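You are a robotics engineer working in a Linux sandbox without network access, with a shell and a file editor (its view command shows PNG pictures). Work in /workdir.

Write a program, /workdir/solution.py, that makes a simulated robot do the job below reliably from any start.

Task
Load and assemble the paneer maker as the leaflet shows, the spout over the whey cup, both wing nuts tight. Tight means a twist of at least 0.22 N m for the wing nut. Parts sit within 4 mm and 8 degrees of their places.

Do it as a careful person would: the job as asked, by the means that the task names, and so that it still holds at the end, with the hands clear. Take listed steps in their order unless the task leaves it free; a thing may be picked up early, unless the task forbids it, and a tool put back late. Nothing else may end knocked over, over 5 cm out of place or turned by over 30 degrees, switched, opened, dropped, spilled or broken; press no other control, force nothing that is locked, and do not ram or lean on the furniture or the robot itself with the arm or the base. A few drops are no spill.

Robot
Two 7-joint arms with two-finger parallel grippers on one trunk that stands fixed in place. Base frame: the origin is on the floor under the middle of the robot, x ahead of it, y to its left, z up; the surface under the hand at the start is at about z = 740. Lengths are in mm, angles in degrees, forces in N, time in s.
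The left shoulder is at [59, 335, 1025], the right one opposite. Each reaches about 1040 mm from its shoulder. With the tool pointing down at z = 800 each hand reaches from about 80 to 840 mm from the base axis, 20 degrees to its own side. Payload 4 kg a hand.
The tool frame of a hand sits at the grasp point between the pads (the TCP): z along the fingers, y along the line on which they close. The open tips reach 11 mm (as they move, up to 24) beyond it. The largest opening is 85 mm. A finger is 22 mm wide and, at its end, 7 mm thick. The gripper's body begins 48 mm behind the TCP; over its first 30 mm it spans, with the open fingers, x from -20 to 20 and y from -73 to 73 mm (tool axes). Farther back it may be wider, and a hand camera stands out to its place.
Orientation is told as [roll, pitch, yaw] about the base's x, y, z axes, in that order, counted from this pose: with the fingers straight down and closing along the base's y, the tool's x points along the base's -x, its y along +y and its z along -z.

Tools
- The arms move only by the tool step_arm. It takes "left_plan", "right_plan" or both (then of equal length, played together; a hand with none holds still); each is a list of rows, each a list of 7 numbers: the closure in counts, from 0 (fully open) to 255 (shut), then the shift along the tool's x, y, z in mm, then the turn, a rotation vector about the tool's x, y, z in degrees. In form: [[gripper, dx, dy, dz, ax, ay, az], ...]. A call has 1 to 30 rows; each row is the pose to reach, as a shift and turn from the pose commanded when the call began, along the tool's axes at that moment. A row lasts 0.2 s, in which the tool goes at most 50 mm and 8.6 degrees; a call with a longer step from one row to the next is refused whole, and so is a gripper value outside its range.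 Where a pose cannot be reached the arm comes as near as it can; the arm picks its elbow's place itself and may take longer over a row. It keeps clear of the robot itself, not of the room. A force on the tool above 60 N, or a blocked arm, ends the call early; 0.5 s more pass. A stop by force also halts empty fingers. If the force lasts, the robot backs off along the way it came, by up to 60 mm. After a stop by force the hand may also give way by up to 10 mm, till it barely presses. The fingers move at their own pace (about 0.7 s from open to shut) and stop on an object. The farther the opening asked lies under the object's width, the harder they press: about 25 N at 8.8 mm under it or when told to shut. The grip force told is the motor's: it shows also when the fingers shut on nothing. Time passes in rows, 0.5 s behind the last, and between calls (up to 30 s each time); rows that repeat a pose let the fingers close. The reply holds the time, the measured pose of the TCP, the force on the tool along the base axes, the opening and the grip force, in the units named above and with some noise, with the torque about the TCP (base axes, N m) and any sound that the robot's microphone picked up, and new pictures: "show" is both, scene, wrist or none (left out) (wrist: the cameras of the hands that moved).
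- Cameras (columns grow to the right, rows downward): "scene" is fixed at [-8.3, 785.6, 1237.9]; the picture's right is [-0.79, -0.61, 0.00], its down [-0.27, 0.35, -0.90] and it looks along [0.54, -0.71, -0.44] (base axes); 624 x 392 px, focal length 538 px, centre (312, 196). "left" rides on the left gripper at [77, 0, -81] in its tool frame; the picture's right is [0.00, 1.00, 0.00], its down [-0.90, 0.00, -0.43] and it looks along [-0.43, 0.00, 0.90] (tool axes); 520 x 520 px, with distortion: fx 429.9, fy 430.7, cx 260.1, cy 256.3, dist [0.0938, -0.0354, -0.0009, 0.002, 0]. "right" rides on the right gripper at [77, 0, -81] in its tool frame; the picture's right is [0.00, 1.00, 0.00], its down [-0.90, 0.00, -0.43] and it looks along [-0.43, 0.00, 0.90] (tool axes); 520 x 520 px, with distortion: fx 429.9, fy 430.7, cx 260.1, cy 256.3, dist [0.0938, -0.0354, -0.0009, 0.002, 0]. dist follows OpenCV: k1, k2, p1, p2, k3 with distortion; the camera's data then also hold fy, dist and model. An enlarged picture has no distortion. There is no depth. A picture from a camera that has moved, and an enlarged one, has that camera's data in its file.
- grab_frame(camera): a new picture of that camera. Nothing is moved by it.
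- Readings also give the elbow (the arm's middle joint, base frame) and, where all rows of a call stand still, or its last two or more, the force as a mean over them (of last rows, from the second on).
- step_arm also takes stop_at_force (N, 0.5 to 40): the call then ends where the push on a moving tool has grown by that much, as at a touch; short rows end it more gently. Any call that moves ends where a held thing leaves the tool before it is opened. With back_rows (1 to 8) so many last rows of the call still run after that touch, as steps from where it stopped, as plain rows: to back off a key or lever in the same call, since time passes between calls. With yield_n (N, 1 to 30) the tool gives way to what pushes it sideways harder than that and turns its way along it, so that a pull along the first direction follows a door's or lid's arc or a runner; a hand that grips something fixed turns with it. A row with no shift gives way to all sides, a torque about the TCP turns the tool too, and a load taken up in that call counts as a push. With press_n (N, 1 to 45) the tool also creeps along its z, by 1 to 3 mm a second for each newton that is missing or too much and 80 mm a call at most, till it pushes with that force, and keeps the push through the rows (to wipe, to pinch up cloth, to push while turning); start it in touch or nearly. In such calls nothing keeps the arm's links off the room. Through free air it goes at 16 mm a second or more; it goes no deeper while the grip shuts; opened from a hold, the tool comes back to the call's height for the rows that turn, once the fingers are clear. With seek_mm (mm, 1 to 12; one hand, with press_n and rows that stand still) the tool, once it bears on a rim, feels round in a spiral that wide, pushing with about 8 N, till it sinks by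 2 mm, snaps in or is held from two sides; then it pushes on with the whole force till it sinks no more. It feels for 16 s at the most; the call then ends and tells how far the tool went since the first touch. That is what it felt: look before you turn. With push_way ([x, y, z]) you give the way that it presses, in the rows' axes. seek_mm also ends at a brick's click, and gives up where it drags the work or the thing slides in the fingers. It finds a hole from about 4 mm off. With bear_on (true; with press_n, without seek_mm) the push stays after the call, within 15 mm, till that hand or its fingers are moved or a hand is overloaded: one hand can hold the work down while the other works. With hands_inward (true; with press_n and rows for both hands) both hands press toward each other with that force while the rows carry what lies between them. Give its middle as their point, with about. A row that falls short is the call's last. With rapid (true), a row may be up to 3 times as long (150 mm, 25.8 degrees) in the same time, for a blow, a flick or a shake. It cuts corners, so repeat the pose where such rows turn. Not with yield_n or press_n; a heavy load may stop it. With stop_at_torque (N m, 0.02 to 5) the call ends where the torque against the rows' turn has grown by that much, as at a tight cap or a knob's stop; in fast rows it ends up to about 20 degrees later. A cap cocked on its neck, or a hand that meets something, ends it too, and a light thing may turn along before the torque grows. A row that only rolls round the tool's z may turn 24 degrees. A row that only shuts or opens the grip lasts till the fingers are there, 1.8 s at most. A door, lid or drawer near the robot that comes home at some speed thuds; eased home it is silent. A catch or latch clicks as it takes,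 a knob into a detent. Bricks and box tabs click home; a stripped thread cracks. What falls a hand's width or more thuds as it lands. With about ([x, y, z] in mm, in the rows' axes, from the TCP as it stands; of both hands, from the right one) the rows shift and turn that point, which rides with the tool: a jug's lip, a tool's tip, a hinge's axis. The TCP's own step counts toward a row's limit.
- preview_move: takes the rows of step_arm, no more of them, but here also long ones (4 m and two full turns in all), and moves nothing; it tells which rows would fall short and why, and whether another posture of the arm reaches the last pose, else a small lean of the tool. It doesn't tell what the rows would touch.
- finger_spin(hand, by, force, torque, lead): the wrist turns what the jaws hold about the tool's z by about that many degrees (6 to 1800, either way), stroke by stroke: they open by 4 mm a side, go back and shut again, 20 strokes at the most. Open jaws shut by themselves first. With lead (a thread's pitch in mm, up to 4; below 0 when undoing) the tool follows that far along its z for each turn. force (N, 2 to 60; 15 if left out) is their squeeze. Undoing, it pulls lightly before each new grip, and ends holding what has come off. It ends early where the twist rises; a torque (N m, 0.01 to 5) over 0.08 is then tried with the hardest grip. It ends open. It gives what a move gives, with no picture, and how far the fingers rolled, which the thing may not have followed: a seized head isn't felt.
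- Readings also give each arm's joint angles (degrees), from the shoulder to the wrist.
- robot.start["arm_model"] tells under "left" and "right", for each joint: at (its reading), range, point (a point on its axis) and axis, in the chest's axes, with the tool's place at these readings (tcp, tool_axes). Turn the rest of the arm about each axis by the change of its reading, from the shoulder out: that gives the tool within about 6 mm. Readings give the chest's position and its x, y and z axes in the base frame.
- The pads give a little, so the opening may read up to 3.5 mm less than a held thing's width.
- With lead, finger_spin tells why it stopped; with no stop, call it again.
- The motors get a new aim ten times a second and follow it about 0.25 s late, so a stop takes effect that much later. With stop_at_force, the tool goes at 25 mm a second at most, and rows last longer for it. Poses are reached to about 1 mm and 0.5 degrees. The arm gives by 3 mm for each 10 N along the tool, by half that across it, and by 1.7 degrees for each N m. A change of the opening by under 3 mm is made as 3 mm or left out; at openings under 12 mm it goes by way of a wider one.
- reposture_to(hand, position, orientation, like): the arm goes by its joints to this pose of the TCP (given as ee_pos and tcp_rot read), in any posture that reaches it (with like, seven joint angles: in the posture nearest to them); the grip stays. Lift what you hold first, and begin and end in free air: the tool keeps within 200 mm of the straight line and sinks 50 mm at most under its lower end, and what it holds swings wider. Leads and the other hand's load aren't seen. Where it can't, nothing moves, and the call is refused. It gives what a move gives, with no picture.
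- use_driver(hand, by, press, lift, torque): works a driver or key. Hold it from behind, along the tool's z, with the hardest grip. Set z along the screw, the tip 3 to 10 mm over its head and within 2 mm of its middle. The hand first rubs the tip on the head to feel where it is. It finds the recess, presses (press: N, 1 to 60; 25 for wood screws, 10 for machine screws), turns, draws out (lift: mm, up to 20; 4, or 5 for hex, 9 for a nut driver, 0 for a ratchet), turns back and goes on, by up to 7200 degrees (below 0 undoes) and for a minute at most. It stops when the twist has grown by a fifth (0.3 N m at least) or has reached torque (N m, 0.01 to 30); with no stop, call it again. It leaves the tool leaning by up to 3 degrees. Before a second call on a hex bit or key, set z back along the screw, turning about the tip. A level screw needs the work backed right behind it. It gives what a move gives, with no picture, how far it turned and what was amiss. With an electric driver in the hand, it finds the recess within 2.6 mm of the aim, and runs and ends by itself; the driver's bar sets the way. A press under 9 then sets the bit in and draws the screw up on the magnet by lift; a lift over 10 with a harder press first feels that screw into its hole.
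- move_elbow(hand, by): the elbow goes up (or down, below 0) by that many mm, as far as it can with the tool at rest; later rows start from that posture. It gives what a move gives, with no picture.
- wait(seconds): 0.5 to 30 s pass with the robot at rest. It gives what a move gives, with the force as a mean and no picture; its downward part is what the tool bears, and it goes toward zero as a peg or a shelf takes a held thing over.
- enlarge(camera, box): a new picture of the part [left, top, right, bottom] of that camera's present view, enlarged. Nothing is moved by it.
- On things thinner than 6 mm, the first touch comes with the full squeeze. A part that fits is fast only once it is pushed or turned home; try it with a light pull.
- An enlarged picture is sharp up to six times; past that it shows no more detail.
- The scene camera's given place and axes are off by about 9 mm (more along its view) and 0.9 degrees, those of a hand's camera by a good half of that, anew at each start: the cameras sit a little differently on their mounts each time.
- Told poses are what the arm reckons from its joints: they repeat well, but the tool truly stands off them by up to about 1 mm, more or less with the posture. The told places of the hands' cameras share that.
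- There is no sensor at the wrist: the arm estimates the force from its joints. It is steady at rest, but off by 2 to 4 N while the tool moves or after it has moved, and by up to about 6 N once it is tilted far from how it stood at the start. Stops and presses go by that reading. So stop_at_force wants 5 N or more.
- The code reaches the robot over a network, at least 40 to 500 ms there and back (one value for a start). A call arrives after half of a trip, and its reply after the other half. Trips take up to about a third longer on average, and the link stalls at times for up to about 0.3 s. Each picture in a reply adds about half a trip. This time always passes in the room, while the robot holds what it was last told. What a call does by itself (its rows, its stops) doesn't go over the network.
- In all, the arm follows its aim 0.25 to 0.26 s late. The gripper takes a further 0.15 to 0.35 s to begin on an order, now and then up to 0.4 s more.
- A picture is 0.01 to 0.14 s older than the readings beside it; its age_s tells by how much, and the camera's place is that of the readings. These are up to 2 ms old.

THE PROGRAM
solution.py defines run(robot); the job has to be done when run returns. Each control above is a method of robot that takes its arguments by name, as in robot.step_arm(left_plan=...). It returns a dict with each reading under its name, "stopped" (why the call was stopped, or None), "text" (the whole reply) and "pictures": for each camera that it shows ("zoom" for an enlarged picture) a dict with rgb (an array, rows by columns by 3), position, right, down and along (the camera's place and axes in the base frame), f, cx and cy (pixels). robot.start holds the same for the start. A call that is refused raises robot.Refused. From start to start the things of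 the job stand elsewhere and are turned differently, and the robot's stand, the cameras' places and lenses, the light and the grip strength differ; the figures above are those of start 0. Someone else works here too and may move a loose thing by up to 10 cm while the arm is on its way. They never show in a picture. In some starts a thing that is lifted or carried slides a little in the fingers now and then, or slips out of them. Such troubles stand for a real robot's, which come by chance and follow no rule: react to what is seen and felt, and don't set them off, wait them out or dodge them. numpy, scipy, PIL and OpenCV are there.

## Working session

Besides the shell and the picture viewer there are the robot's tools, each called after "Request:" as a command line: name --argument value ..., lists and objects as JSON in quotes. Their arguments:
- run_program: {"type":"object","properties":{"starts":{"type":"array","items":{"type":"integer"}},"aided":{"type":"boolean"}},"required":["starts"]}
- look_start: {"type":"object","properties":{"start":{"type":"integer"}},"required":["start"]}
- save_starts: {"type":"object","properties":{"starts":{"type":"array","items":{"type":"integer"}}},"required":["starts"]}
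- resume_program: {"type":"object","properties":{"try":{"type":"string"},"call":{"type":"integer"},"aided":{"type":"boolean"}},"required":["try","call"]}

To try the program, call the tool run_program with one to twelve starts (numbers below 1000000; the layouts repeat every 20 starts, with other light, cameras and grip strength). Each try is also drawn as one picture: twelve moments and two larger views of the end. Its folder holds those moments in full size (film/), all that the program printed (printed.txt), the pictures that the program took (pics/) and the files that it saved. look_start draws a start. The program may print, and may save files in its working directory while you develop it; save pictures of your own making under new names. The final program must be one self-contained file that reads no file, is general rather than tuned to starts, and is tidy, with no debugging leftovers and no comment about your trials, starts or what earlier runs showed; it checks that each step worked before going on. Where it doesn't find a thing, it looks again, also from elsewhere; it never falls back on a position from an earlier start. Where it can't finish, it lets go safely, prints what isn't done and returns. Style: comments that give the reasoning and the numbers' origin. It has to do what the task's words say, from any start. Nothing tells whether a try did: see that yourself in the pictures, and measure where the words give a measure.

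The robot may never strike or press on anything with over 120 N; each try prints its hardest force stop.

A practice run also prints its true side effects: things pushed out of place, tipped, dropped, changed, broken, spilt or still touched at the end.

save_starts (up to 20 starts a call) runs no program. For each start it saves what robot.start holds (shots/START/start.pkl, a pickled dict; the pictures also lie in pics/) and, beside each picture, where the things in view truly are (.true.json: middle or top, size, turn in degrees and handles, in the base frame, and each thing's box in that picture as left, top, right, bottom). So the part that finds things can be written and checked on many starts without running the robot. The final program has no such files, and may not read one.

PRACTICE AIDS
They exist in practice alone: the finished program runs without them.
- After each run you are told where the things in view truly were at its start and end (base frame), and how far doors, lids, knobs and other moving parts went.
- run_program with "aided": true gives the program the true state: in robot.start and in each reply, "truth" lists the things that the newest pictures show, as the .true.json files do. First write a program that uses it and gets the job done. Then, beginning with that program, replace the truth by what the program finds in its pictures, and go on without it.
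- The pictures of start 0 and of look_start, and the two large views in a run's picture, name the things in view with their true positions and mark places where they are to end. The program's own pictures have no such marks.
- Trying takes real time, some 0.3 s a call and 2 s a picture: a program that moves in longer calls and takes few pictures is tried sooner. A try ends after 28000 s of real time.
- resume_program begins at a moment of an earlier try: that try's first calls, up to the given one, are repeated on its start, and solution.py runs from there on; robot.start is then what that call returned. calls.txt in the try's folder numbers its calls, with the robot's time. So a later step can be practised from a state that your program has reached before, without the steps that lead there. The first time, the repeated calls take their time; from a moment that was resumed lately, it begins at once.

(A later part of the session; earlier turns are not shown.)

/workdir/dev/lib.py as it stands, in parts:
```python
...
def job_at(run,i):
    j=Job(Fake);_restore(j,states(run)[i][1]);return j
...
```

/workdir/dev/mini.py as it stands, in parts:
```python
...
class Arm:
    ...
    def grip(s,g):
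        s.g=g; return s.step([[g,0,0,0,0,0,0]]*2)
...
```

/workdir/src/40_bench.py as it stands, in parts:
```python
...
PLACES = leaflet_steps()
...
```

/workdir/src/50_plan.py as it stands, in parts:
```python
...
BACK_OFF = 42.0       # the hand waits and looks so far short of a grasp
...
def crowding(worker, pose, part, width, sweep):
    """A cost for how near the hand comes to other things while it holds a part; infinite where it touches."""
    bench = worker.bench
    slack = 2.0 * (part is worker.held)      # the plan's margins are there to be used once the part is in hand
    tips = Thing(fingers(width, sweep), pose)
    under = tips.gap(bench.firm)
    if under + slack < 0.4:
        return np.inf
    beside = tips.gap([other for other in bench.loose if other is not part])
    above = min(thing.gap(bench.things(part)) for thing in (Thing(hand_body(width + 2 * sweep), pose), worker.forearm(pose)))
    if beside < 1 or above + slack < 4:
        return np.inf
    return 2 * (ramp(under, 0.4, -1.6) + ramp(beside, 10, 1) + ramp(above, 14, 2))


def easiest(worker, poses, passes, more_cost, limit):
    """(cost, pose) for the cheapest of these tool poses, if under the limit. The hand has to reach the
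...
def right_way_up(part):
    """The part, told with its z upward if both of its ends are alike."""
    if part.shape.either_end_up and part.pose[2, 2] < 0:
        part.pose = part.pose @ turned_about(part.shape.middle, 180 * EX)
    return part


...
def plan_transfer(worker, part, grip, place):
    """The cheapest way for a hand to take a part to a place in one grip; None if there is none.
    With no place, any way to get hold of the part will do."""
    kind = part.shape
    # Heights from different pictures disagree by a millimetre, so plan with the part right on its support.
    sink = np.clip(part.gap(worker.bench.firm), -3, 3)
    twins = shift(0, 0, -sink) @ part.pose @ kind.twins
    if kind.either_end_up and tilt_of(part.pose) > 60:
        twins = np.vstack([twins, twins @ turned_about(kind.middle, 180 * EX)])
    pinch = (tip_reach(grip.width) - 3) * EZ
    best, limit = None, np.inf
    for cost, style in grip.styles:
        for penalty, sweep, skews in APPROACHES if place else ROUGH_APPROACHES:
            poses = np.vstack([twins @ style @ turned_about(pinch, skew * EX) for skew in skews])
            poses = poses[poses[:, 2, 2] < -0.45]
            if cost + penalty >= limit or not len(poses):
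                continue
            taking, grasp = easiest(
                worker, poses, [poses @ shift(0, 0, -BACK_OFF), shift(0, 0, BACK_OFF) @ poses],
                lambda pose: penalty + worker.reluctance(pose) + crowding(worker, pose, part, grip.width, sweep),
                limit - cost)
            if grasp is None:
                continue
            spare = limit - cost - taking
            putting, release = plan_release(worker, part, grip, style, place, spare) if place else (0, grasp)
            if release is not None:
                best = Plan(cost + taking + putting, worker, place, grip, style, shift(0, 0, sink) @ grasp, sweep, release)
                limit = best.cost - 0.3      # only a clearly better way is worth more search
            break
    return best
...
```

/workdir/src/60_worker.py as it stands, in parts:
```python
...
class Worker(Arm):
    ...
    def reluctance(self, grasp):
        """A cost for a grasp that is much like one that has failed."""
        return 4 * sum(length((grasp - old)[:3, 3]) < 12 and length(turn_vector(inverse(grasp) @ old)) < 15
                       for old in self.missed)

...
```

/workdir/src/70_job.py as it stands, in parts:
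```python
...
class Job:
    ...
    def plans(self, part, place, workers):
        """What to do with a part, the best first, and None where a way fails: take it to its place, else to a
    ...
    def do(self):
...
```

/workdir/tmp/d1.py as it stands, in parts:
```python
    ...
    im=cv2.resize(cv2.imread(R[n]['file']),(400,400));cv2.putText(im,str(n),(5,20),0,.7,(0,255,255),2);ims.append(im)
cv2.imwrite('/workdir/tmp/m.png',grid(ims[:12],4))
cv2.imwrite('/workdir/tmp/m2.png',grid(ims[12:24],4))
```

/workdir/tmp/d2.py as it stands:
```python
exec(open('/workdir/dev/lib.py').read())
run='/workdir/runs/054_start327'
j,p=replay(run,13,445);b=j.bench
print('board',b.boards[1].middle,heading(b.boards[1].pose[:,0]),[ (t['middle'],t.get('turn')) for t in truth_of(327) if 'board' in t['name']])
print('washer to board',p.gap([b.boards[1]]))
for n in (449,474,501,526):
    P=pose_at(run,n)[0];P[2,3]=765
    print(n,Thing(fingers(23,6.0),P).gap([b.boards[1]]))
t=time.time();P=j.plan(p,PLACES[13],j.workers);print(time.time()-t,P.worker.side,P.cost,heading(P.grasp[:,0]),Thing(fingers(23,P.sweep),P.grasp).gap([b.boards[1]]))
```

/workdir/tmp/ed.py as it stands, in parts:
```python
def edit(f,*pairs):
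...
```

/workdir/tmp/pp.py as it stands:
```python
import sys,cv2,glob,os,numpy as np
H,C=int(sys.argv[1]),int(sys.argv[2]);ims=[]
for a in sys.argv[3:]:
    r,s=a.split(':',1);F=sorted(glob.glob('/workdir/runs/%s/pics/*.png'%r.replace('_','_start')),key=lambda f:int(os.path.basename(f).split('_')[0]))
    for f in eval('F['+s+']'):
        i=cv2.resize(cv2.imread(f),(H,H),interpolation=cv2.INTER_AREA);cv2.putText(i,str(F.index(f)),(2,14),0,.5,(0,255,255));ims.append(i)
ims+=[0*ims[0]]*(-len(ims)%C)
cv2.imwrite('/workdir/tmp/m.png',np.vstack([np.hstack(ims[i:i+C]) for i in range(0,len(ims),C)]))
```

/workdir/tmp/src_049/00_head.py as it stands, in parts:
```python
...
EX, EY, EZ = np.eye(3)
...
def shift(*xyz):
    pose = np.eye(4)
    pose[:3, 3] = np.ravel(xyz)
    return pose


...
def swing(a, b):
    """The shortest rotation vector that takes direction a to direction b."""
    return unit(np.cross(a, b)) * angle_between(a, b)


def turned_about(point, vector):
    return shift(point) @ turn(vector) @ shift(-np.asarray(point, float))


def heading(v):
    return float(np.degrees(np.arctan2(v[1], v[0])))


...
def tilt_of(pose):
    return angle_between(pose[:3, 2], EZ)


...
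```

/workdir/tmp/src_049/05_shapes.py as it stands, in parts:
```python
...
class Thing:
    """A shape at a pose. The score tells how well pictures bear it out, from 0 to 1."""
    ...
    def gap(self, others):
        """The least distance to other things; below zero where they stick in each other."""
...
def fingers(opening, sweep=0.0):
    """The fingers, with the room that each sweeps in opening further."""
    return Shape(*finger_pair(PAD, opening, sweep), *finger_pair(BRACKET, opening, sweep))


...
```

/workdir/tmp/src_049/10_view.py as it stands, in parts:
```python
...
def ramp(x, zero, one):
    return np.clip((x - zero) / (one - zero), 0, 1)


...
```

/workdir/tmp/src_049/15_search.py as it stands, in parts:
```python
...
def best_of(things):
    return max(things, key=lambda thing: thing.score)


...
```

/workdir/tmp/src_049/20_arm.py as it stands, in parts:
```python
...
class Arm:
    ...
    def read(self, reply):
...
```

```bash
cd /workdir && export OMP_NUM_THREADS=1 OPENBLAS_NUM_THREADS=1 && cat > tmp/d3.py <<'E'
exec(open('/workdir/dev/lib.py').read())
for r in ('054_start326','054_start327','048_start264','048_start255','048_start253'):
    run='/workdir/runs/'+r
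    for i in range(17):
        j=job_at(run,i);b=j.bench;pl=PLACES[i]
        c=[t for t in b.loose if t.shape is pl.kind]
        if not c: continue
        p=right_way_up(best_of(c))
        if tilt_of(p.pose)<15: p.pose=turned_about(p.middle,swing(p.pose[:3,2],EZ))@p.pose
        P=next(j.plans(p,pl,j.workers))
        print(r,i,P and (P.worker.side,'%.1f'%P.cost,P.style[:3,3].round(1).tolist(),round(heading(P.grasp[:,0])),round(heading(P.release[:,0])),P.sweep),flush=True)
E
(python3 tmp/d3.py > tmp/before.txt 2>&1 &) ; sleep 5
cat > tmp/e1.py <<'E'
import sys; sys.path.insert(0,'/workdir/tmp'); from ed import edit
edit('50_plan',
'''    return 2 * (ramp(under, 0.4, -1.6) + ramp(beside, 10, 1) + ramp(above, 14, 2))
''','''    ledge = Thing(tips.shape, shift(0, 0, 3) @ pose).gap(bench.firm)      # off the floor, a board's edge is left
    return 2 * (ramp(under, 0.4, -1.6) + ramp(ledge, 3, 0.4) + ramp(beside, 10, 1) + ramp(above, 14, 2))
''')
E
grep -q "ledge" src/50_plan.py || python3 tmp/e1.py; python3 tmp/d3.py > tmp/after.txt 2>&1; sleep 5; wc -l tmp/before.txt tmp/after.txt; diff tmp/before.txt tmp/after.txt; python3 tmp/d2.py | tail -1
```

```text
   83 tmp/before.txt
   83 tmp/after.txt
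  166 total
1c1
< 054_start326 0 ('right', '0.0', [0.0, 0.0, 32.8], -15, -29, 6.0)
---
> 054_start326 0 ('right', '0.0', [0.0, 0.0, 32.8], -15, -36, 6.0)
3c3
< 054_start326 2 ('right', '1.1', [0.0, 0.0, 21.7], 45, 76, 6.0)
---
> 054_start326 2 ('right', '2.3', [0.0, 0.0, 21.7], 45, -44, 6.0)
5c5
< 054_start326 4 ('left', '3.7', [-0.8, 0.0, 23.1], -15, -21, 6.0)
---
> 054_start326 4 ('left', '4.0', [-0.8, 0.0, 23.1], -8, -21, 6.0)
15c15
< 054_start326 14 ('right', '0.0', [0.0, 0.0, 25.2], -45, 17, 6.0)
---
> 054_start326 14 ('right', '0.0', [0.0, 0.0, 25.2], -53, 17, 6.0)
19c19
< 054_start327 2 ('left', '3.7', [-3.1, 0.0, 22.9], 37, 44, 6.0)
---
> 054_start327 2 ('left', '4.7', [3.8, 0.0, 24.1], 37, -143, 6.0)
30c30
< 054_start327 13 ('left', '1.4', [0.0, 0.0, 25.2], -8, -16, 6.0)
---
> 054_start327 13 ('left', '1.4', [0.0, 0.0, 25.2], -1, -16, 6.0)
35c35
< 048_start264 2 ('left', '0.2', [0.0, 0.0, 21.7], 8, -61, 6.0)
---
> 048_start264 2 ('left', '1.4', [0.0, 0.0, 21.7], 8, -61, 6.0)
48c48
< 048_start264 15 ('right', '8.0', [0.0, 19.3, 18.5], 97, 89, 6.0)
---
> 048_start264 15 ('right', '8.8', [0.0, 18.2, 11.8], 97, 89, 6.0)
52c52
< 048_start255 2 ('left', '1.2', [0.0, 0.0, 21.7], -15, 45, 6.0)
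---
> 048_start255 2 ('left', '2.4', [0.0, 0.0, 21.7], -15, 37, 6.0)
67c67
< 048_start253 0 ('right', '0.0', [0.0, 0.0, 32.8], -8, 24, 6.0)
---
> 048_start253 0 ('right', '0.0', [0.0, 0.0, 32.8], -8, 17, 6.0)
69c69
< 048_start253 2 ('left', '8.1', [-3.1, 0.0, 22.9], -116, -66, 4.0)
---
> 048_start253 2 ('left', '8.9', [3.8, 0.0, 24.1], -116, -58, 4.0)
1.3899726867675781 left 1.4600624393949033 0.05255343269420808 4.704427289869191
```

```bash
cd /workdir && export OMP_NUM_THREADS=1 OPENBLAS_NUM_THREADS=1 && cp tmp/src_049/50_plan.py src/50_plan.py && cat > tmp/e1.py <<'E'
import sys; sys.path.insert(0,'/workdir/tmp'); from ed import edit
edit('50_plan',
'''    With no place, any way to get hold of the part will do."""
    kind = part.shape
''','''    With no place, any way to get hold of the part will do."""
    def more_cost(pose):      # lifted off the floor, the tips tell how near they come to a board's edge
        ledge = Thing(fingers(grip.width, sweep), shift(0, 0, 3) @ pose).gap(worker.bench.firm)
        return penalty + ramp(ledge, 3, 0.4) + worker.reluctance(pose) + crowding(worker, pose, part, grip.width, sweep)

    kind = part.shape
''',
'''            taking, grasp = easiest(
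                worker, poses, [poses @ shift(0, 0, -BACK_OFF), shift(0, 0, BACK_OFF) @ poses],
                lambda pose: penalty + worker.reluctance(pose) + crowding(worker, pose, part, grip.width, sweep),
                limit - cost)
''','''            passes = poses @ shift(0, 0, -BACK_OFF), shift(0, 0, BACK_OFF) @ poses
            taking, grasp = easiest(worker, poses, passes, more_cost, limit - cost)
''')
E
python3 tmp/e1.py; python3 tmp/d3.py > tmp/after.txt 2>&1; diff tmp/before.txt tmp/after.txt; python3 tmp/d2.py | tail -1; ./final.sh
```

```text
5c5
< 054_start326 4 ('left', '3.7', [-0.8, 0.0, 23.1], -15, -21, 6.0)
---
> 054_start326 4 ('left', '4.0', [-0.8, 0.0, 23.1], -8, -21, 6.0)
15c15
< 054_start326 14 ('right', '0.0', [0.0, 0.0, 25.2], -45, 17, 6.0)
---
> 054_start326 14 ('right', '0.0', [0.0, 0.0, 25.2], -53, 17, 6.0)
30c30
< 054_start327 13 ('left', '1.4', [0.0, 0.0, 25.2], -8, -16, 6.0)
---
> 054_start327 13 ('left', '1.4', [0.0, 0.0, 25.2], -1, -16, 6.0)
48c48
< 048_start264 15 ('right', '8.0', [0.0, 19.3, 18.5], 97, 89, 6.0)
---
> 048_start264 15 ('right', '8.3', [0.0, 19.3, 18.5], 97, 89, 6.0)
2.489316701889038 left 1.4600624393949033 0.05255343269420808 4.704427289869191
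  2248  14712 117349 solution.py
0
```

Request:
run_program --starts '[330,331,332,333,334,335,336,337,338,339,343,345]'

```text
start 330: the program ran to its end; ended at 1499 s after 837 calls; force stops 0; side effects: none; picture: runs/055_start330/film.png
truly, at the start (base frame, mm): paneer maker base middle [595.0, -44.0, 846.0], turned -18.0 degrees; drip dish middle [737.0, 305.0, 758.0], turned -96.0 degrees; whey cup middle [607.0, -380.0, 762.0], turned -90.0 degrees; drain disc middle [484.0, 398.0, 750.0], turned 135.0 degrees; cake of curd middle [615.0, 412.0, 755.0], turned 48.0 degrees; drain disc middle [491.0, 307.0, 754.0], turned 157.0 degrees; cake of curd middle [598.0, 277.0, 758.0], turned -102.0 degrees; cheese hoop middle [731.0, 192.0, 781.0], turned -178.0 degrees; follower middle [517.0, 228.0, 768.0], turned -101.0 degrees; press bar middle [712.0, -310.0, 757.0], turned -90.0 degrees; spring seat middle [761.0, -262.0, 752.0], turned -179.0 degrees; press spring middle [544.0, -223.0, 765.0], turned 55.0 degrees; thick washer middle [458.0, -279.0, 742.0], turned 172.0 degrees; spring seat middle [562.0, -318.0, 754.0], turned -160.0 degrees; press spring middle [644.0, -314.0, 765.0], turned -80.0 degrees; thick washer middle [655.0, -241.0, 752.0], turned 13.0 degrees
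truly, at the end (base frame, mm): paneer maker base middle [595.0, -44.0, 846.0], turned -18.0 degrees; drip dish middle [599.0, -31.0, 798.0], turned -18.0 degrees; whey cup middle [577.0, -99.0, 774.0], turned -37.0 degrees; drain disc middle [603.0, -20.0, 822.0], turned 133.0 degrees; cake of curd middle [603.0, -20.0, 810.0], turned 56.0 degrees; drain disc middle [603.0, -20.0, 798.0], turned -141.0 degrees; cake of curd middle [603.0, -21.0, 834.0], turned -142.0 degrees; cheese hoop middle [602.0, -21.0, 825.0], turned 145.0 degrees; follower middle [603.0, -21.0, 860.0], turned -134.0 degrees; press bar middle [603.0, -20.0, 886.0], turned 162.0 degrees; spring seat middle [527.0, 5.0, 897.0], turned -91.0 degrees; press spring middle [527.0, 4.0, 916.0], turned 78.0 degrees; thick washer middle [527.0, 4.0, 933.0], turned -168.0 degrees; spring seat middle [679.0, -46.0, 897.0], turned 86.0 degrees; press spring middle [679.0, -45.0, 916.0], turned -61.0 degrees; thick washer middle [679.0, -45.0, 933.0], turned -112.0 degrees
Trying again: the whey cup is no longer where it was.
Trying again: the whey cup is not where it seemed to be.
The paneer maker is loaded and assembled, and both wing nuts are tight.

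start 331: the program ran to its end; ended at 1696 s after 930 calls; force stops 0; side effects: none; picture: runs/055_start331/film.png
truly, at the start (base frame, mm): paneer maker base middle [552.0, 2.0, 846.0], turned 156.0 degrees; drip dish middle [671.0, 330.0, 756.0], turned -153.0 degrees; whey cup middle [515.0, -341.0, 762.0], turned 8.0 degrees; drain disc middle [508.0, 376.0, 754.0], turned -154.0 degrees; cake of curd middle [372.0, 258.0, 757.0], turned -101.0 degrees; drain disc middle [369.0, 154.0, 753.0], turned -11.0 degrees; cake of curd middle [497.0, 275.0, 758.0], turned -92.0 degrees; cheese hoop middle [601.0, 187.0, 781.0], turned -106.0 degrees; follower middle [455.0, 195.0, 768.0], turned -92.0 degrees; press bar middle [612.0, -310.0, 757.0], turned -90.0 degrees; spring seat middle [480.0, -266.0, 754.0], turned 68.0 degrees; press spring middle [386.0, -400.0, 765.0], turned -86.0 degrees; thick washer middle [425.0, -262.0, 752.0], turned -178.0 degrees; spring seat middle [656.0, -380.0, 754.0], turned 9.0 degrees; press spring middle [362.0, -296.0, 755.0], turned 19.0 degrees; thick washer middle [506.0, -225.0, 752.0], turned 91.0 degrees
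truly, at the end (base frame, mm): paneer maker base middle [553.0, 4.0, 846.0], turned 155.0 degrees; drip dish middle [548.0, -10.0, 798.0], turned 155.0 degrees; whey cup middle [576.0, 56.0, 774.0], turned 41.0 degrees; drain disc middle [544.0, -20.0, 798.0], turned 107.0 degrees; cake of curd middle [545.0, -19.0, 834.0], turned -12.0 degrees; drain disc middle [545.0, -20.0, 822.0], turned 131.0 degrees; cake of curd middle [545.0, -21.0, 810.0], turned -149.0 degrees; cheese hoop middle [545.0, -20.0, 825.0], turned -144.0 degrees; follower middle [546.0, -20.0, 860.0], turned -125.0 degrees; press bar middle [543.0, -20.0, 886.0], turned 155.0 degrees; spring seat middle [470.0, 15.0, 897.0], turned 97.0 degrees; press spring middle [614.0, -53.0, 916.0], turned -93.0 degrees; thick washer middle [615.0, -54.0, 933.0], turned 164.0 degrees; spring seat middle [615.0, -53.0, 897.0], turned 38.0 degrees; press spring middle [470.0, 15.0, 916.0], turned 4.0 degrees; thick washer middle [470.0, 15.0, 933.0], turned 119.0 degrees
Trying again: the jaws closed to 42 mm, which is not the drain disc.
Trying again: the drain disc is not where it seemed to be.
Trying again: the wing nut does not go into its place.
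The paneer maker is loaded and assembled, and both wing nuts are tight.

start 332: the program ran to its end; ended at 1555 s after 851 calls; force stops 0; side effects: none; picture: runs/055_start332/film.png
truly, at the start (base frame, mm): paneer maker base middle [687.0, -13.0, 846.0], turned -87.0 degrees; drip dish middle [815.0, 376.0, 758.0], turned -142.0 degrees; whey cup middle [729.0, -380.0, 762.0], turned 9.0 degrees; drain disc middle [567.0, 397.0, 754.0], turned 92.0 degrees; cake of curd middle [679.0, 352.0, 758.0], turned -99.0 degrees; drain disc middle [550.0, 256.0, 754.0], turned 53.0 degrees; cake of curd middle [670.0, 153.0, 758.0], turned -124.0 degrees; cheese hoop middle [691.0, 234.0, 781.0], turned 167.0 degrees; follower middle [528.0, 147.0, 763.0], turned 148.0 degrees; press bar middle [784.0, -240.0, 757.0], turned 69.0 degrees; spring seat middle [514.0, -401.0, 744.0], turned -43.0 degrees; press spring middle [642.0, -303.0, 765.0], turned -74.0 degrees; thick washer middle [664.0, -221.0, 752.0], turned 55.0 degrees; spring seat middle [518.0, -256.0, 750.0], turned -71.0 degrees; press spring middle [622.0, -266.0, 765.0], turned -58.0 degrees; thick washer middle [604.0, -219.0, 752.0], turned 66.0 degrees
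truly, at the end (base frame, mm): paneer maker base middle [687.0, -13.0, 846.0], turned -87.0 degrees; drip dish middle [701.0, -12.0, 798.0], turned -87.0 degrees; whey cup middle [628.0, -16.0, 774.0], turned 36.0 degrees; drain disc middle [711.0, -11.0, 822.0], turned 96.0 degrees; cake of curd middle [711.0, -12.0, 810.0], turned -121.0 degrees; drain disc middle [711.0, -11.0, 798.0], turned -47.0 degrees; cake of curd middle [711.0, -11.0, 834.0], turned -83.0 degrees; cheese hoop middle [711.0, -11.0, 825.0], turned 134.0 degrees; follower middle [711.0, -11.0, 860.0], turned 176.0 degrees; press bar middle [712.0, -11.0, 886.0], turned 93.0 degrees; spring seat middle [709.0, 69.0, 897.0], turned -156.0 degrees; press spring middle [715.0, -91.0, 916.0], turned -32.0 degrees; thick washer middle [709.0, 69.0, 933.0], turned 33.0 degrees; spring seat middle [716.0, -91.0, 897.0], turned 109.0 degrees; press spring middle [709.0, 69.0, 916.0], turned 19.0 degrees; thick washer middle [716.0, -91.0, 933.0], turned 104.0 degrees
The paneer maker is loaded and assembled, and both wing nuts are tight.

start 333: the program ran to its end; ended at 1538 s after 806 calls; force stops 0; side effects: none; picture: runs/055_start333/film.png
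truly, at the start (base frame, mm): paneer maker base middle [541.0, -29.0, 846.0], turned 69.0 degrees; drip dish middle [597.0, 368.0, 758.0], turned -59.0 degrees; whey cup middle [557.0, -380.0, 762.0], turned -90.0 degrees; drain disc middle [435.0, 366.0, 752.0], turned -2.0 degrees; cake of curd middle [577.0, 255.0, 758.0], turned -91.0 degrees; drain disc middle [430.0, 292.0, 752.0], turned -168.0 degrees; cake of curd middle [556.0, 164.0, 758.0], turned 153.0 degrees; cheese hoop middle [664.0, 209.0, 781.0], turned -161.0 degrees; follower middle [415.0, 209.0, 764.0], turned 110.0 degrees; press bar middle [686.0, -360.0, 757.0], turned 85.0 degrees; spring seat middle [409.0, -243.0, 744.0], turned -100.0 degrees; press spring middle [505.0, -222.0, 765.0], turned -144.0 degrees; thick washer middle [508.0, -339.0, 752.0], turned 125.0 degrees; spring seat middle [444.0, -384.0, 754.0], turned -21.0 degrees; press spring middle [523.0, -293.0, 765.0], turned -44.0 degrees; thick washer middle [611.0, -395.0, 752.0], turned -40.0 degrees
truly, at the end (base frame, mm): paneer maker base middle [541.0, -29.0, 846.0], turned 69.0 degrees; drip dish middle [527.0, -24.0, 798.0], turned 68.0 degrees; whey cup middle [595.0, -49.0, 774.0], turned -56.0 degrees; drain disc middle [518.0, -20.0, 822.0], turned -117.0 degrees; cake of curd middle [518.0, -20.0, 810.0], turned -62.0 degrees; drain disc middle [518.0, -20.0, 798.0], turned -60.0 degrees; cake of curd middle [518.0, -20.0, 834.0], turned 115.0 degrees; cheese hoop middle [517.0, -20.0, 825.0], turned 151.0 degrees; follower middle [517.0, -20.0, 860.0], turned 157.0 degrees; press bar middle [518.0, -19.0, 886.0], turned 69.0 degrees; spring seat middle [490.0, -94.0, 897.0], turned -65.0 degrees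; press spring middle [546.0, 54.0, 916.0], turned -81.0 degrees; thick washer middle [545.0, 55.0, 933.0], turned 162.0 degrees; spring seat middle [547.0, 55.0, 897.0], turned 28.0 degrees; press spring middle [489.0, -95.0, 916.0], turned -17.0 degrees; thick washer middle [489.0, -94.0, 933.0], turned 1.0 degrees
The paneer maker is loaded and assembled, and both wing nuts are tight.

start 334: the program ran to its end; ended at 1552 s after 836 calls; force stops 0; side effects: none; picture: runs/055_start334/film.png
truly, at the start (base frame, mm): paneer maker base middle [577.0, 16.0, 846.0], turned 149.0 degrees; drip dish middle [703.0, 452.0, 755.0], turned 149.0 degrees; whey cup middle [413.0, -170.0, 758.0], turned 108.0 degrees; drain disc middle [571.0, 212.0, 754.0], turned -56.0 degrees; cake of curd middle [537.0, 424.0, 758.0], turned 33.0 degrees; drain disc middle [469.0, 346.0, 754.0], turned -101.0 degrees; cake of curd middle [547.0, 331.0, 758.0], turned -101.0 degrees; cheese hoop middle [684.0, 272.0, 781.0], turned 110.0 degrees; follower middle [458.0, 229.0, 768.0], turned -106.0 degrees; press bar middle [662.0, -260.0, 757.0], turned -90.0 degrees; spring seat middle [520.0, -166.0, 754.0], turned 149.0 degrees; press spring middle [412.0, -291.0, 755.0], turned -131.0 degrees; thick washer middle [413.0, -235.0, 742.0], turned 34.0 degrees; spring seat middle [545.0, -232.0, 754.0], turned -23.0 degrees; press spring middle [615.0, -194.0, 765.0], turned -86.0 degrees; thick washer middle [713.0, -180.0, 749.0], turned 93.0 degrees
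truly, at the end (base frame, mm): paneer maker base middle [577.0, 16.0, 846.0], turned 149.0 degrees; drip dish middle [569.0, 4.0, 798.0], turned 150.0 degrees; whey cup middle [607.0, 67.0, 774.0], turned 140.0 degrees; drain disc middle [565.0, -5.0, 822.0], turned -106.0 degrees; cake of curd middle [565.0, -5.0, 810.0], turned 41.0 degrees; drain disc middle [565.0, -5.0, 798.0], turned -72.0 degrees; cake of curd middle [564.0, -5.0, 834.0], turned -164.0 degrees; cheese hoop middle [565.0, -5.0, 825.0], turned 56.0 degrees; follower middle [565.0, -5.0, 860.0], turned -154.0 degrees; press bar middle [564.0, -5.0, 886.0], turned 149.0 degrees; spring seat middle [633.0, -46.0, 897.0], turned 132.0 degrees; press spring middle [496.0, 36.0, 916.0], turned -172.0 degrees; thick washer middle [496.0, 36.0, 933.0], turned -2.0 degrees; spring seat middle [495.0, 36.0, 897.0], turned 3.0 degrees; press spring middle [633.0, -47.0, 916.0], turned 32.0 degrees; thick washer middle [633.0, -47.0, 933.0], turned 129.0 degrees
Trying again: the drip dish is no longer where it was.
Trying again: the drip dish is not where it seemed to be.
The paneer maker is loaded and assembled, and both wing nuts are tight.

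start 335: the program ran to its end; ended at 1633 s after 905 calls; force stops 0; side effects: none; picture: runs/055_start335/film.png
truly, at the start (base frame, mm): paneer maker base middle [597.0, 6.0, 846.0], turned -15.0 degrees; drip dish middle [707.0, 342.0, 758.0], turned -94.0 degrees; whey cup middle [589.0, -381.0, 762.0], turned 166.0 degrees; drain disc middle [469.0, 406.0, 754.0], turned -29.0 degrees; cake of curd middle [564.0, 410.0, 758.0], turned 126.0 degrees; drain disc middle [433.0, 209.0, 754.0], turned -31.0 degrees; cake of curd middle [545.0, 294.0, 758.0], turned -92.0 degrees; cheese hoop middle [666.0, 234.0, 781.0], turned -96.0 degrees; follower middle [538.0, 221.0, 768.0], turned 107.0 degrees; press bar middle [709.0, -389.0, 757.0], turned 127.0 degrees; spring seat middle [505.0, -233.0, 754.0], turned -38.0 degrees; press spring middle [549.0, -244.0, 765.0], turned 159.0 degrees; thick washer middle [617.0, -227.0, 752.0], turned 122.0 degrees; spring seat middle [540.0, -310.0, 754.0], turned 105.0 degrees; press spring middle [516.0, -364.0, 765.0], turned 72.0 degrees; thick washer middle [589.0, -274.0, 752.0], turned -88.0 degrees
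truly, at the end (base frame, mm): paneer maker base middle [597.0, 6.0, 846.0], turned -15.0 degrees; drip dish middle [600.0, 19.0, 798.0], turned -15.0 degrees; whey cup middle [583.0, -50.0, 774.0], turned -135.0 degrees; drain disc middle [603.0, 30.0, 822.0], turned -84.0 degrees; cake of curd middle [604.0, 30.0, 834.0], turned 69.0 degrees; drain disc middle [603.0, 29.0, 798.0], turned -90.0 degrees; cake of curd middle [603.0, 29.0, 810.0], turned 142.0 degrees; cheese hoop middle [603.0, 30.0, 825.0], turned -131.0 degrees; follower middle [603.0, 30.0, 860.0], turned 76.0 degrees; press bar middle [603.0, 30.0, 886.0], turned 165.0 degrees; spring seat middle [527.0, 51.0, 897.0], turned -7.0 degrees; press spring middle [526.0, 51.0, 916.0], turned -166.0 degrees; thick washer middle [526.0, 51.0, 933.0], turned 148.0 degrees; spring seat middle [681.0, 9.0, 897.0], turned 60.0 degrees; press spring middle [681.0, 9.0, 916.0], turned 33.0 degrees; thick washer middle [680.0, 9.0, 933.0], turned -18.0 degrees
Trying again: the wing nut is not in the fingers.
The paneer maker is loaded and assembled, and both wing nuts are tight.

start 336: the program ran to its end; ended at 1611 s after 855 calls; force stops 0; side effects: none; picture: runs/055_start336/film.png
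truly, at the start (base frame, mm): paneer maker base middle [571.0, 59.0, 846.0], turned 164.0 degrees; drip dish middle [712.0, 487.0, 758.0], turned -166.0 degrees; whey cup middle [569.0, -280.0, 762.0], turned -159.0 degrees; drain disc middle [426.0, 260.0, 752.0], turned 152.0 degrees; cake of curd middle [594.0, 480.0, 758.0], turned 32.0 degrees; drain disc middle [410.0, 508.0, 744.0], turned 170.0 degrees; cake of curd middle [684.0, 316.0, 758.0], turned -151.0 degrees; cheese hoop middle [511.0, 469.0, 781.0], turned 174.0 degrees; follower middle [457.0, 344.0, 768.0], turned -110.0 degrees; press bar middle [662.0, -210.0, 757.0], turned -90.0 degrees; spring seat middle [411.0, -290.0, 744.0], turned 67.0 degrees; press spring middle [603.0, -155.0, 765.0], turned -18.0 degrees; thick washer middle [539.0, -191.0, 752.0], turned -109.0 degrees; spring seat middle [712.0, -278.0, 751.0], turned -77.0 degrees; press spring middle [501.0, -188.0, 765.0], turned -86.0 degrees; thick washer middle [504.0, -248.0, 752.0], turned 159.0 degrees
truly, at the end (base frame, mm): paneer maker base middle [571.0, 59.0, 846.0], turned 164.0 degrees; drip dish middle [568.0, 45.0, 798.0], turned 162.0 degrees; whey cup middle [586.0, 114.0, 774.0], turned -122.0 degrees; drain disc middle [565.0, 35.0, 822.0], turned 144.0 degrees; cake of curd middle [566.0, 35.0, 834.0], turned -30.0 degrees; drain disc middle [564.0, 35.0, 798.0], turned -171.0 degrees; cake of curd middle [564.0, 35.0, 810.0], turned 131.0 degrees; cheese hoop middle [565.0, 35.0, 825.0], turned 113.0 degrees; follower middle [566.0, 35.0, 860.0], turned -160.0 degrees; press bar middle [563.0, 35.0, 886.0], turned 164.0 degrees; spring seat middle [487.0, 57.0, 897.0], turned 42.0 degrees; press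 spring middle [640.0, 13.0, 916.0], turned -146.0 degrees; spring seat middle [640.0, 12.0, 897.0], turned 10.0 degrees; thick washer middle [640.0, 13.0, 933.0], turned 53.0 degrees; wing nut middle [641.0, 13.0, 946.0], turned 155.0 degrees
The paneer maker is loaded and assembled, and both wing nuts are tight.

start 337: the program ran to its end; ended at 1540 s after 833 calls; force stops 0; side effects: none; picture: runs/055_start337/film.png
truly, at the start (base frame, mm): paneer maker base middle [481.0, -33.0, 846.0], turned 98.0 degrees; drip dish middle [632.0, 392.0, 757.0], turned 33.0 degrees; whey cup middle [534.0, -361.0, 762.0], turned 120.0 degrees; drain disc middle [394.0, 325.0, 751.0], turned -114.0 degrees; cake of curd middle [396.0, 140.0, 754.0], turned 148.0 degrees; drain disc middle [489.0, 350.0, 754.0], turned 36.0 degrees; cake of curd middle [528.0, 254.0, 758.0], turned -88.0 degrees; cheese hoop middle [647.0, 215.0, 781.0], turned -31.0 degrees; follower middle [550.0, 180.0, 768.0], turned 175.0 degrees; press bar middle [658.0, -350.0, 757.0], turned -131.0 degrees; spring seat middle [447.0, -336.0, 754.0], turned 0.0 degrees; press spring middle [364.0, -352.0, 755.0], turned 104.0 degrees; thick washer middle [570.0, -217.0, 752.0], turned 166.0 degrees; spring seat middle [373.0, -267.0, 752.0], turned 92.0 degrees; press spring middle [608.0, -227.0, 765.0], turned -67.0 degrees; thick washer middle [444.0, -282.0, 752.0], turned -180.0 degrees
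truly, at the end (base frame, mm): paneer maker base middle [482.0, -32.0, 846.0], turned 97.0 degrees; drip dish middle [468.0, -34.0, 798.0], turned 96.0 degrees; whey cup middle [541.0, -24.0, 774.0], turned 158.0 degrees; cake of curd middle [459.0, -35.0, 834.0], turned -139.0 degrees; drain disc middle [458.0, -35.0, 798.0], turned 10.0 degrees; cake of curd middle [459.0, -34.0, 810.0], turned -11.0 degrees; cheese hoop middle [459.0, -35.0, 825.0], turned -66.0 degrees; follower middle [459.0, -35.0, 860.0], turned 152.0 degrees; press bar middle [458.0, -35.0, 886.0], turned -83.0 degrees; spring seat middle [448.0, 44.0, 897.0], turned 2.0 degrees; press spring middle [449.0, 45.0, 916.0], turned 105.0 degrees; thick washer middle [449.0, 45.0, 933.0], turned -165.0 degrees; spring seat middle [467.0, -115.0, 897.0], turned 8.0 degrees; press spring middle [467.0, -114.0, 916.0], turned -50.0 degrees; thick washer middle [467.0, -114.0, 933.0], turned -173.0 degrees; wing nut middle [467.0, -114.0, 946.0], turned 172.0 degrees
The paneer maker is loaded and assembled, and both wing nuts are tight.

start 338: the program ran to its end; ended at 1858 s after 894 calls; force stops 0; side effects: pp nut1 on the floor; picture: runs/055_start338/film.png
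truly, at the start (base frame, mm): paneer maker base middle [661.0, -63.0, 846.0], turned -1.0 degrees; drip dish middle [776.0, 313.0, 758.0], turned -164.0 degrees; whey cup middle [641.0, -433.0, 762.0], turned -92.0 degrees; drain disc middle [542.0, 229.0, 754.0], turned -112.0 degrees; cake of curd middle [643.0, 272.0, 758.0], turned -83.0 degrees; drain disc middle [520.0, 111.0, 750.0], turned 132.0 degrees; cake of curd middle [652.0, 191.0, 758.0], turned -83.0 degrees; cheese hoop middle [792.0, 147.0, 781.0], turned -52.0 degrees; follower middle [622.0, 105.0, 768.0], turned -83.0 degrees; press bar middle [799.0, -447.0, 756.0], turned 54.0 degrees; spring seat middle [801.0, -283.0, 752.0], turned 54.0 degrees; press spring middle [526.0, -442.0, 765.0], turned -172.0 degrees; thick washer middle [683.0, -279.0, 752.0], turned -92.0 degrees; spring seat middle [618.0, -293.0, 754.0], turned -123.0 degrees; press spring middle [525.0, -321.0, 765.0], turned -107.0 degrees; thick washer middle [677.0, -367.0, 752.0], turned -107.0 degrees
truly, at the end (base frame, mm): paneer maker base middle [661.0, -63.0, 846.0], turned -1.0 degrees; drip dish middle [661.0, -48.0, 798.0], turned 0.0 degrees; drain disc middle [662.0, -38.0, 798.0], turned -52.0 degrees; cake of curd middle [662.0, -38.0, 834.0], turned 128.0 degrees; drain disc middle [662.0, -38.0, 822.0], turned -14.0 degrees; cake of curd middle [661.0, -38.0, 810.0], turned -95.0 degrees; cheese hoop middle [662.0, -38.0, 825.0], turned -67.0 degrees; follower middle [661.0, -38.0, 860.0], turned -94.0 degrees; press bar middle [662.0, -38.0, 886.0], turned -1.0 degrees; spring seat middle [582.0, -36.0, 897.0], turned 143.0 degrees; press spring middle [582.0, -36.0, 916.0], turned -129.0 degrees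; thick washer middle [581.0, -36.0, 933.0], turned -68.0 degrees; spring seat middle [742.0, -40.0, 897.0], turned -47.0 degrees; press spring middle [741.0, -40.0, 916.0], turned -161.0 degrees; thick washer middle [742.0, -41.0, 933.0], turned -47.0 degrees; wing nut middle [742.0, -40.0, 953.0], turned 177.0 degrees
Trying again: the drip dish does not go into its place.
Trying again: the wing nut is not in the fingers.
Trying again: the wing nut is not in the fingers.
Trying again: the wing nut is not where it seemed to be.
Trying again: the wing nut is not where it seemed to be.
Trying again: the wing nut is not where it seemed to be.
Trying again: the wing nut is not where it seemed to be.
Trying again: the wing nut is not where it seemed to be.
Trying again: no wing nut is to be seen.
Trying again: the wing nut is not where it seemed to be.
Trying again: the wing nut is not where it seemed to be.
Trying again: the wing nut is not where it seemed to be.
Trying again: there is no way to take the wing nut.
Trying again: there is no way to take the wing nut.
Trying again: there is no way to take the wing nut.
Trying again: there is no way to take the wing nut.
Trying again: there is no way to take the wing nut.
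Trying again: there is no way to take the wing nut.
Trying again: there is no way to take the wing nut.
Trying again: there is no way to take the wing nut.
Trying again: there is no way to take the wing nut.
Stopped, as the wing nut could not be fitted. Not done: fitting a wing nut, tightening a wing nut, tightening a wing nut.

start 339: the program ran to its end; ended at 3148 s after 1659 calls; force stops 0; side effects: none; picture: runs/055_start339/film.png
truly, at the start (base frame, mm): paneer maker base middle [538.0, -50.0, 846.0], turned 83.0 degrees; drip dish middle [608.0, 388.0, 758.0], turned -14.0 degrees; whey cup middle [505.0, -329.0, 762.0], turned -173.0 degrees; drain disc middle [411.0, 361.0, 754.0], turned 139.0 degrees; cake of curd middle [372.0, 134.0, 755.0], turned 31.0 degrees; drain disc middle [404.0, 280.0, 754.0], turned 9.0 degrees; cake of curd middle [659.0, 240.0, 756.0], turned 128.0 degrees; cheese hoop middle [599.0, 141.0, 778.0], turned 3.0 degrees; follower middle [502.0, 220.0, 768.0], turned 18.0 degrees; press bar middle [663.0, -397.0, 756.0], turned -106.0 degrees; spring seat middle [518.0, -388.0, 754.0], turned -161.0 degrees; press spring middle [542.0, -230.0, 765.0], turned -133.0 degrees; thick washer middle [561.0, -352.0, 752.0], turned -174.0 degrees; spring seat middle [363.0, -390.0, 744.0], turned -6.0 degrees; press spring middle [366.0, -218.0, 755.0], turned -159.0 degrees; thick washer middle [443.0, -287.0, 752.0], turned 154.0 degrees
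truly, at the end (base frame, mm): paneer maker base middle [538.0, -50.0, 846.0], turned 83.0 degrees; drip dish middle [526.0, -48.0, 798.0], turned 86.0 degrees; whey cup middle [596.0, -57.0, 774.0], turned -144.0 degrees; drain disc middle [555.0, -133.0, 766.0], turned -47.0 degrees; cake of curd middle [516.0, -45.0, 825.0], turned 99.0 degrees; drain disc middle [529.0, -55.0, 798.0], turned 73.0 degrees; cake of curd middle [529.0, -58.0, 809.0], turned 75.0 degrees; cheese hoop middle [516.0, 301.0, 781.0], turned -18.0 degrees; follower middle [502.0, 220.0, 768.0], turned 18.0 degrees; press bar middle [663.0, -397.0, 756.0], turned -106.0 degrees; spring seat middle [518.0, -388.0, 754.0], turned -161.0 degrees; thick washer middle [561.0, -352.0, 752.0], turned -174.0 degrees; spring seat middle [363.0, -390.0, 744.0], turned -6.0 degrees; press spring middle [366.0, -218.0, 755.0], turned -159.0 degrees; thick washer middle [443.0, -287.0, 752.0], turned 154.0 degrees; wing nut middle [384.0, -313.0, 758.0], turned 20.0 degrees
Trying again: the drain disc is no longer where it was.
Trying again: the cake of curd does not sit right.
Trying again: the cheese hoop does not go into its place.
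Trying again: the cheese hoop does not go into its place.
Trying again: the cheese hoop does not go into its place.
Trying again: the cheese hoop does not go into its place.
Trying again: the cheese hoop does not go into its place.
Trying again: the cheese hoop does not go into its place.
Trying again: the cheese hoop does not go into its place.
Trying again: the cheese hoop does not go into its place.
Trying again: the cheese hoop does not go into its place.
Trying again: the cheese hoop does not go into its place.
Trying again: the cheese hoop does not go into its place.
Trying again: the cheese hoop does not go into its place.
Trying again: the cheese hoop is not in the fingers.
Trying again: the cheese hoop does not go into its place.
Trying again: the cheese hoop does not go into its place.
Trying again: the cheese hoop does not go into its place.
Trying again: the cheese hoop does not go into its place.
Trying again: the cheese hoop does not go into its place.
Trying again: the cheese hoop does not go into its place.
Trying again: the cheese hoop does not go into its place.
Stopped, as the cheese hoop could not be fitted. Not done: fitting a cheese hoop, fitting a follower, fitting a press bar, fitting a spring seat, fitting a spring seat, fitting a press spring, fitting a press spring, fitting a thick washer, fitting a thick washer, fitting a wing nut, fitting a wing nut, tightening a wing nut, tightening a wing nut.

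start 343: the program ran to its end; ended at 1673 s after 878 calls; force stops 0; side effects: none; picture: runs/055_start343/film.png
truly, at the start (base frame, mm): paneer maker base middle [562.0, -78.0, 846.0], turned -75.0 degrees; drip dish middle [698.0, 312.0, 758.0], turned -9.0 degrees; whey cup middle [553.0, -334.0, 762.0], turned 123.0 degrees; drain disc middle [479.0, 109.0, 753.0], turned -138.0 degrees; cake of curd middle [556.0, 335.0, 758.0], turned 175.0 degrees; drain disc middle [486.0, 202.0, 754.0], turned -45.0 degrees; cake of curd middle [462.0, 337.0, 754.0], turned -29.0 degrees; cheese hoop middle [731.0, 141.0, 781.0], turned -9.0 degrees; follower middle [567.0, 129.0, 768.0], turned 90.0 degrees; press bar middle [712.0, -360.0, 757.0], turned -90.0 degrees; spring seat middle [555.0, -276.0, 754.0], turned 162.0 degrees; press spring middle [468.0, -374.0, 755.0], turned 5.0 degrees; thick washer middle [631.0, -305.0, 752.0], turned 29.0 degrees; spring seat middle [762.0, -412.0, 751.0], turned 150.0 degrees; press spring middle [460.0, -440.0, 755.0], turned 101.0 degrees; thick washer middle [658.0, -379.0, 752.0], turned 159.0 degrees
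truly, at the end (base frame, mm): paneer maker base middle [563.0, -79.0, 846.0], turned -75.0 degrees; drip dish middle [576.0, -75.0, 798.0], turned -74.0 degrees; whey cup middle [506.0, -94.0, 774.0], turned 142.0 degrees; drain disc middle [587.0, -72.0, 822.0], turned 136.0 degrees; cake of curd middle [588.0, -72.0, 810.0], turned 152.0 degrees; drain disc middle [587.0, -71.0, 798.0], turned -42.0 degrees; cake of curd middle [587.0, -72.0, 834.0], turned -148.0 degrees; cheese hoop middle [587.0, -71.0, 825.0], turned -31.0 degrees; follower middle [587.0, -71.0, 860.0], turned 77.0 degrees; press bar middle [587.0, -72.0, 886.0], turned 105.0 degrees; spring seat middle [608.0, -149.0, 897.0], turned -173.0 degrees; press spring middle [566.0, 5.0, 916.0], turned 82.0 degrees; thick washer middle [608.0, -149.0, 933.0], turned 36.0 degrees; spring seat middle [567.0, 5.0, 897.0], turned -121.0 degrees; press spring middle [608.0, -149.0, 916.0], turned 135.0 degrees; thick washer middle [567.0, 5.0, 933.0], turned -166.0 degrees
Trying again: the drip dish is no longer where it was.
Trying again: the drip dish is not where it seemed to be.
The paneer maker is loaded and assembled, and both wing nuts are tight.

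start 345: the program ran to its end; ended at 1816 s after 887 calls; force stops 0; side effects: none; picture: runs/055_start345/film.png
truly, at the start (base frame, mm): paneer maker base middle [525.0, -13.0, 846.0], turned -82.0 degrees; drip dish middle [663.0, 349.0, 757.0], turned -84.0 degrees; whey cup middle [489.0, -401.0, 762.0], turned 140.0 degrees; drain disc middle [674.0, 247.0, 750.0], turned 151.0 degrees; cake of curd middle [420.0, 389.0, 758.0], turned -33.0 degrees; drain disc middle [545.0, 413.0, 750.0], turned 128.0 degrees; cake of curd middle [497.0, 268.0, 758.0], turned -90.0 degrees; cheese hoop middle [592.0, 184.0, 781.0], turned 93.0 degrees; follower middle [360.0, 169.0, 764.0], turned 79.0 degrees; press bar middle [612.0, -254.0, 757.0], turned -76.0 degrees; spring seat middle [662.0, -384.0, 751.0], turned -138.0 degrees; press spring middle [457.0, -350.0, 765.0], turned -4.0 degrees; thick washer middle [474.0, -242.0, 752.0], turned 111.0 degrees; spring seat middle [577.0, -399.0, 754.0], turned -38.0 degrees; press spring middle [544.0, -290.0, 765.0], turned 141.0 degrees; thick washer middle [517.0, -226.0, 752.0], turned -13.0 degrees
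truly, at the end (base frame, mm): paneer maker base middle [525.0, -13.0, 846.0], turned -82.0 degrees; drip dish middle [539.0, -11.0, 798.0], turned -81.0 degrees; whey cup middle [467.0, -22.0, 774.0], turned 160.0 degrees; drain disc middle [550.0, -10.0, 822.0], turned -13.0 degrees; cake of curd middle [550.0, -10.0, 810.0], turned -110.0 degrees; cheese hoop middle [550.0, -11.0, 825.0], turned 70.0 degrees; follower middle [550.0, -11.0, 860.0], turned 163.0 degrees; press bar middle [550.0, -10.0, 886.0], turned 98.0 degrees; spring seat middle [538.0, 70.0, 897.0], turned -82.0 degrees; press spring middle [561.0, -88.0, 916.0], turned 18.0 degrees; thick washer middle [562.0, -88.0, 933.0], turned 123.0 degrees; spring seat middle [561.0, -88.0, 897.0], turned 1.0 degrees; press spring middle [538.0, 70.0, 916.0], turned 156.0 degrees; thick washer middle [538.0, 70.0, 933.0], turned 16.0 degrees; wing nut middle [562.0, -88.0, 946.0], turned 154.0 degrees; wing nut middle [538.0, 70.0, 946.0], turned 151.0 degrees
Trying again: the drip dish does not sit right.
Trying again: the drain disc is no longer where it was.
Trying again: the drain disc is not where it seemed to be.
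The paneer maker is loaded and assembled, and both wing nuts are tight.
```

```bash
cd /workdir; cp solution.py tmp/solution_055.py; rm -rf tmp/src_055; cp -r src tmp/src_055; ls runs/055_start339/pics/*.png | wc -l; python3 tmp/pp.py 190 8 055_339:72:128
```

```text
365
```

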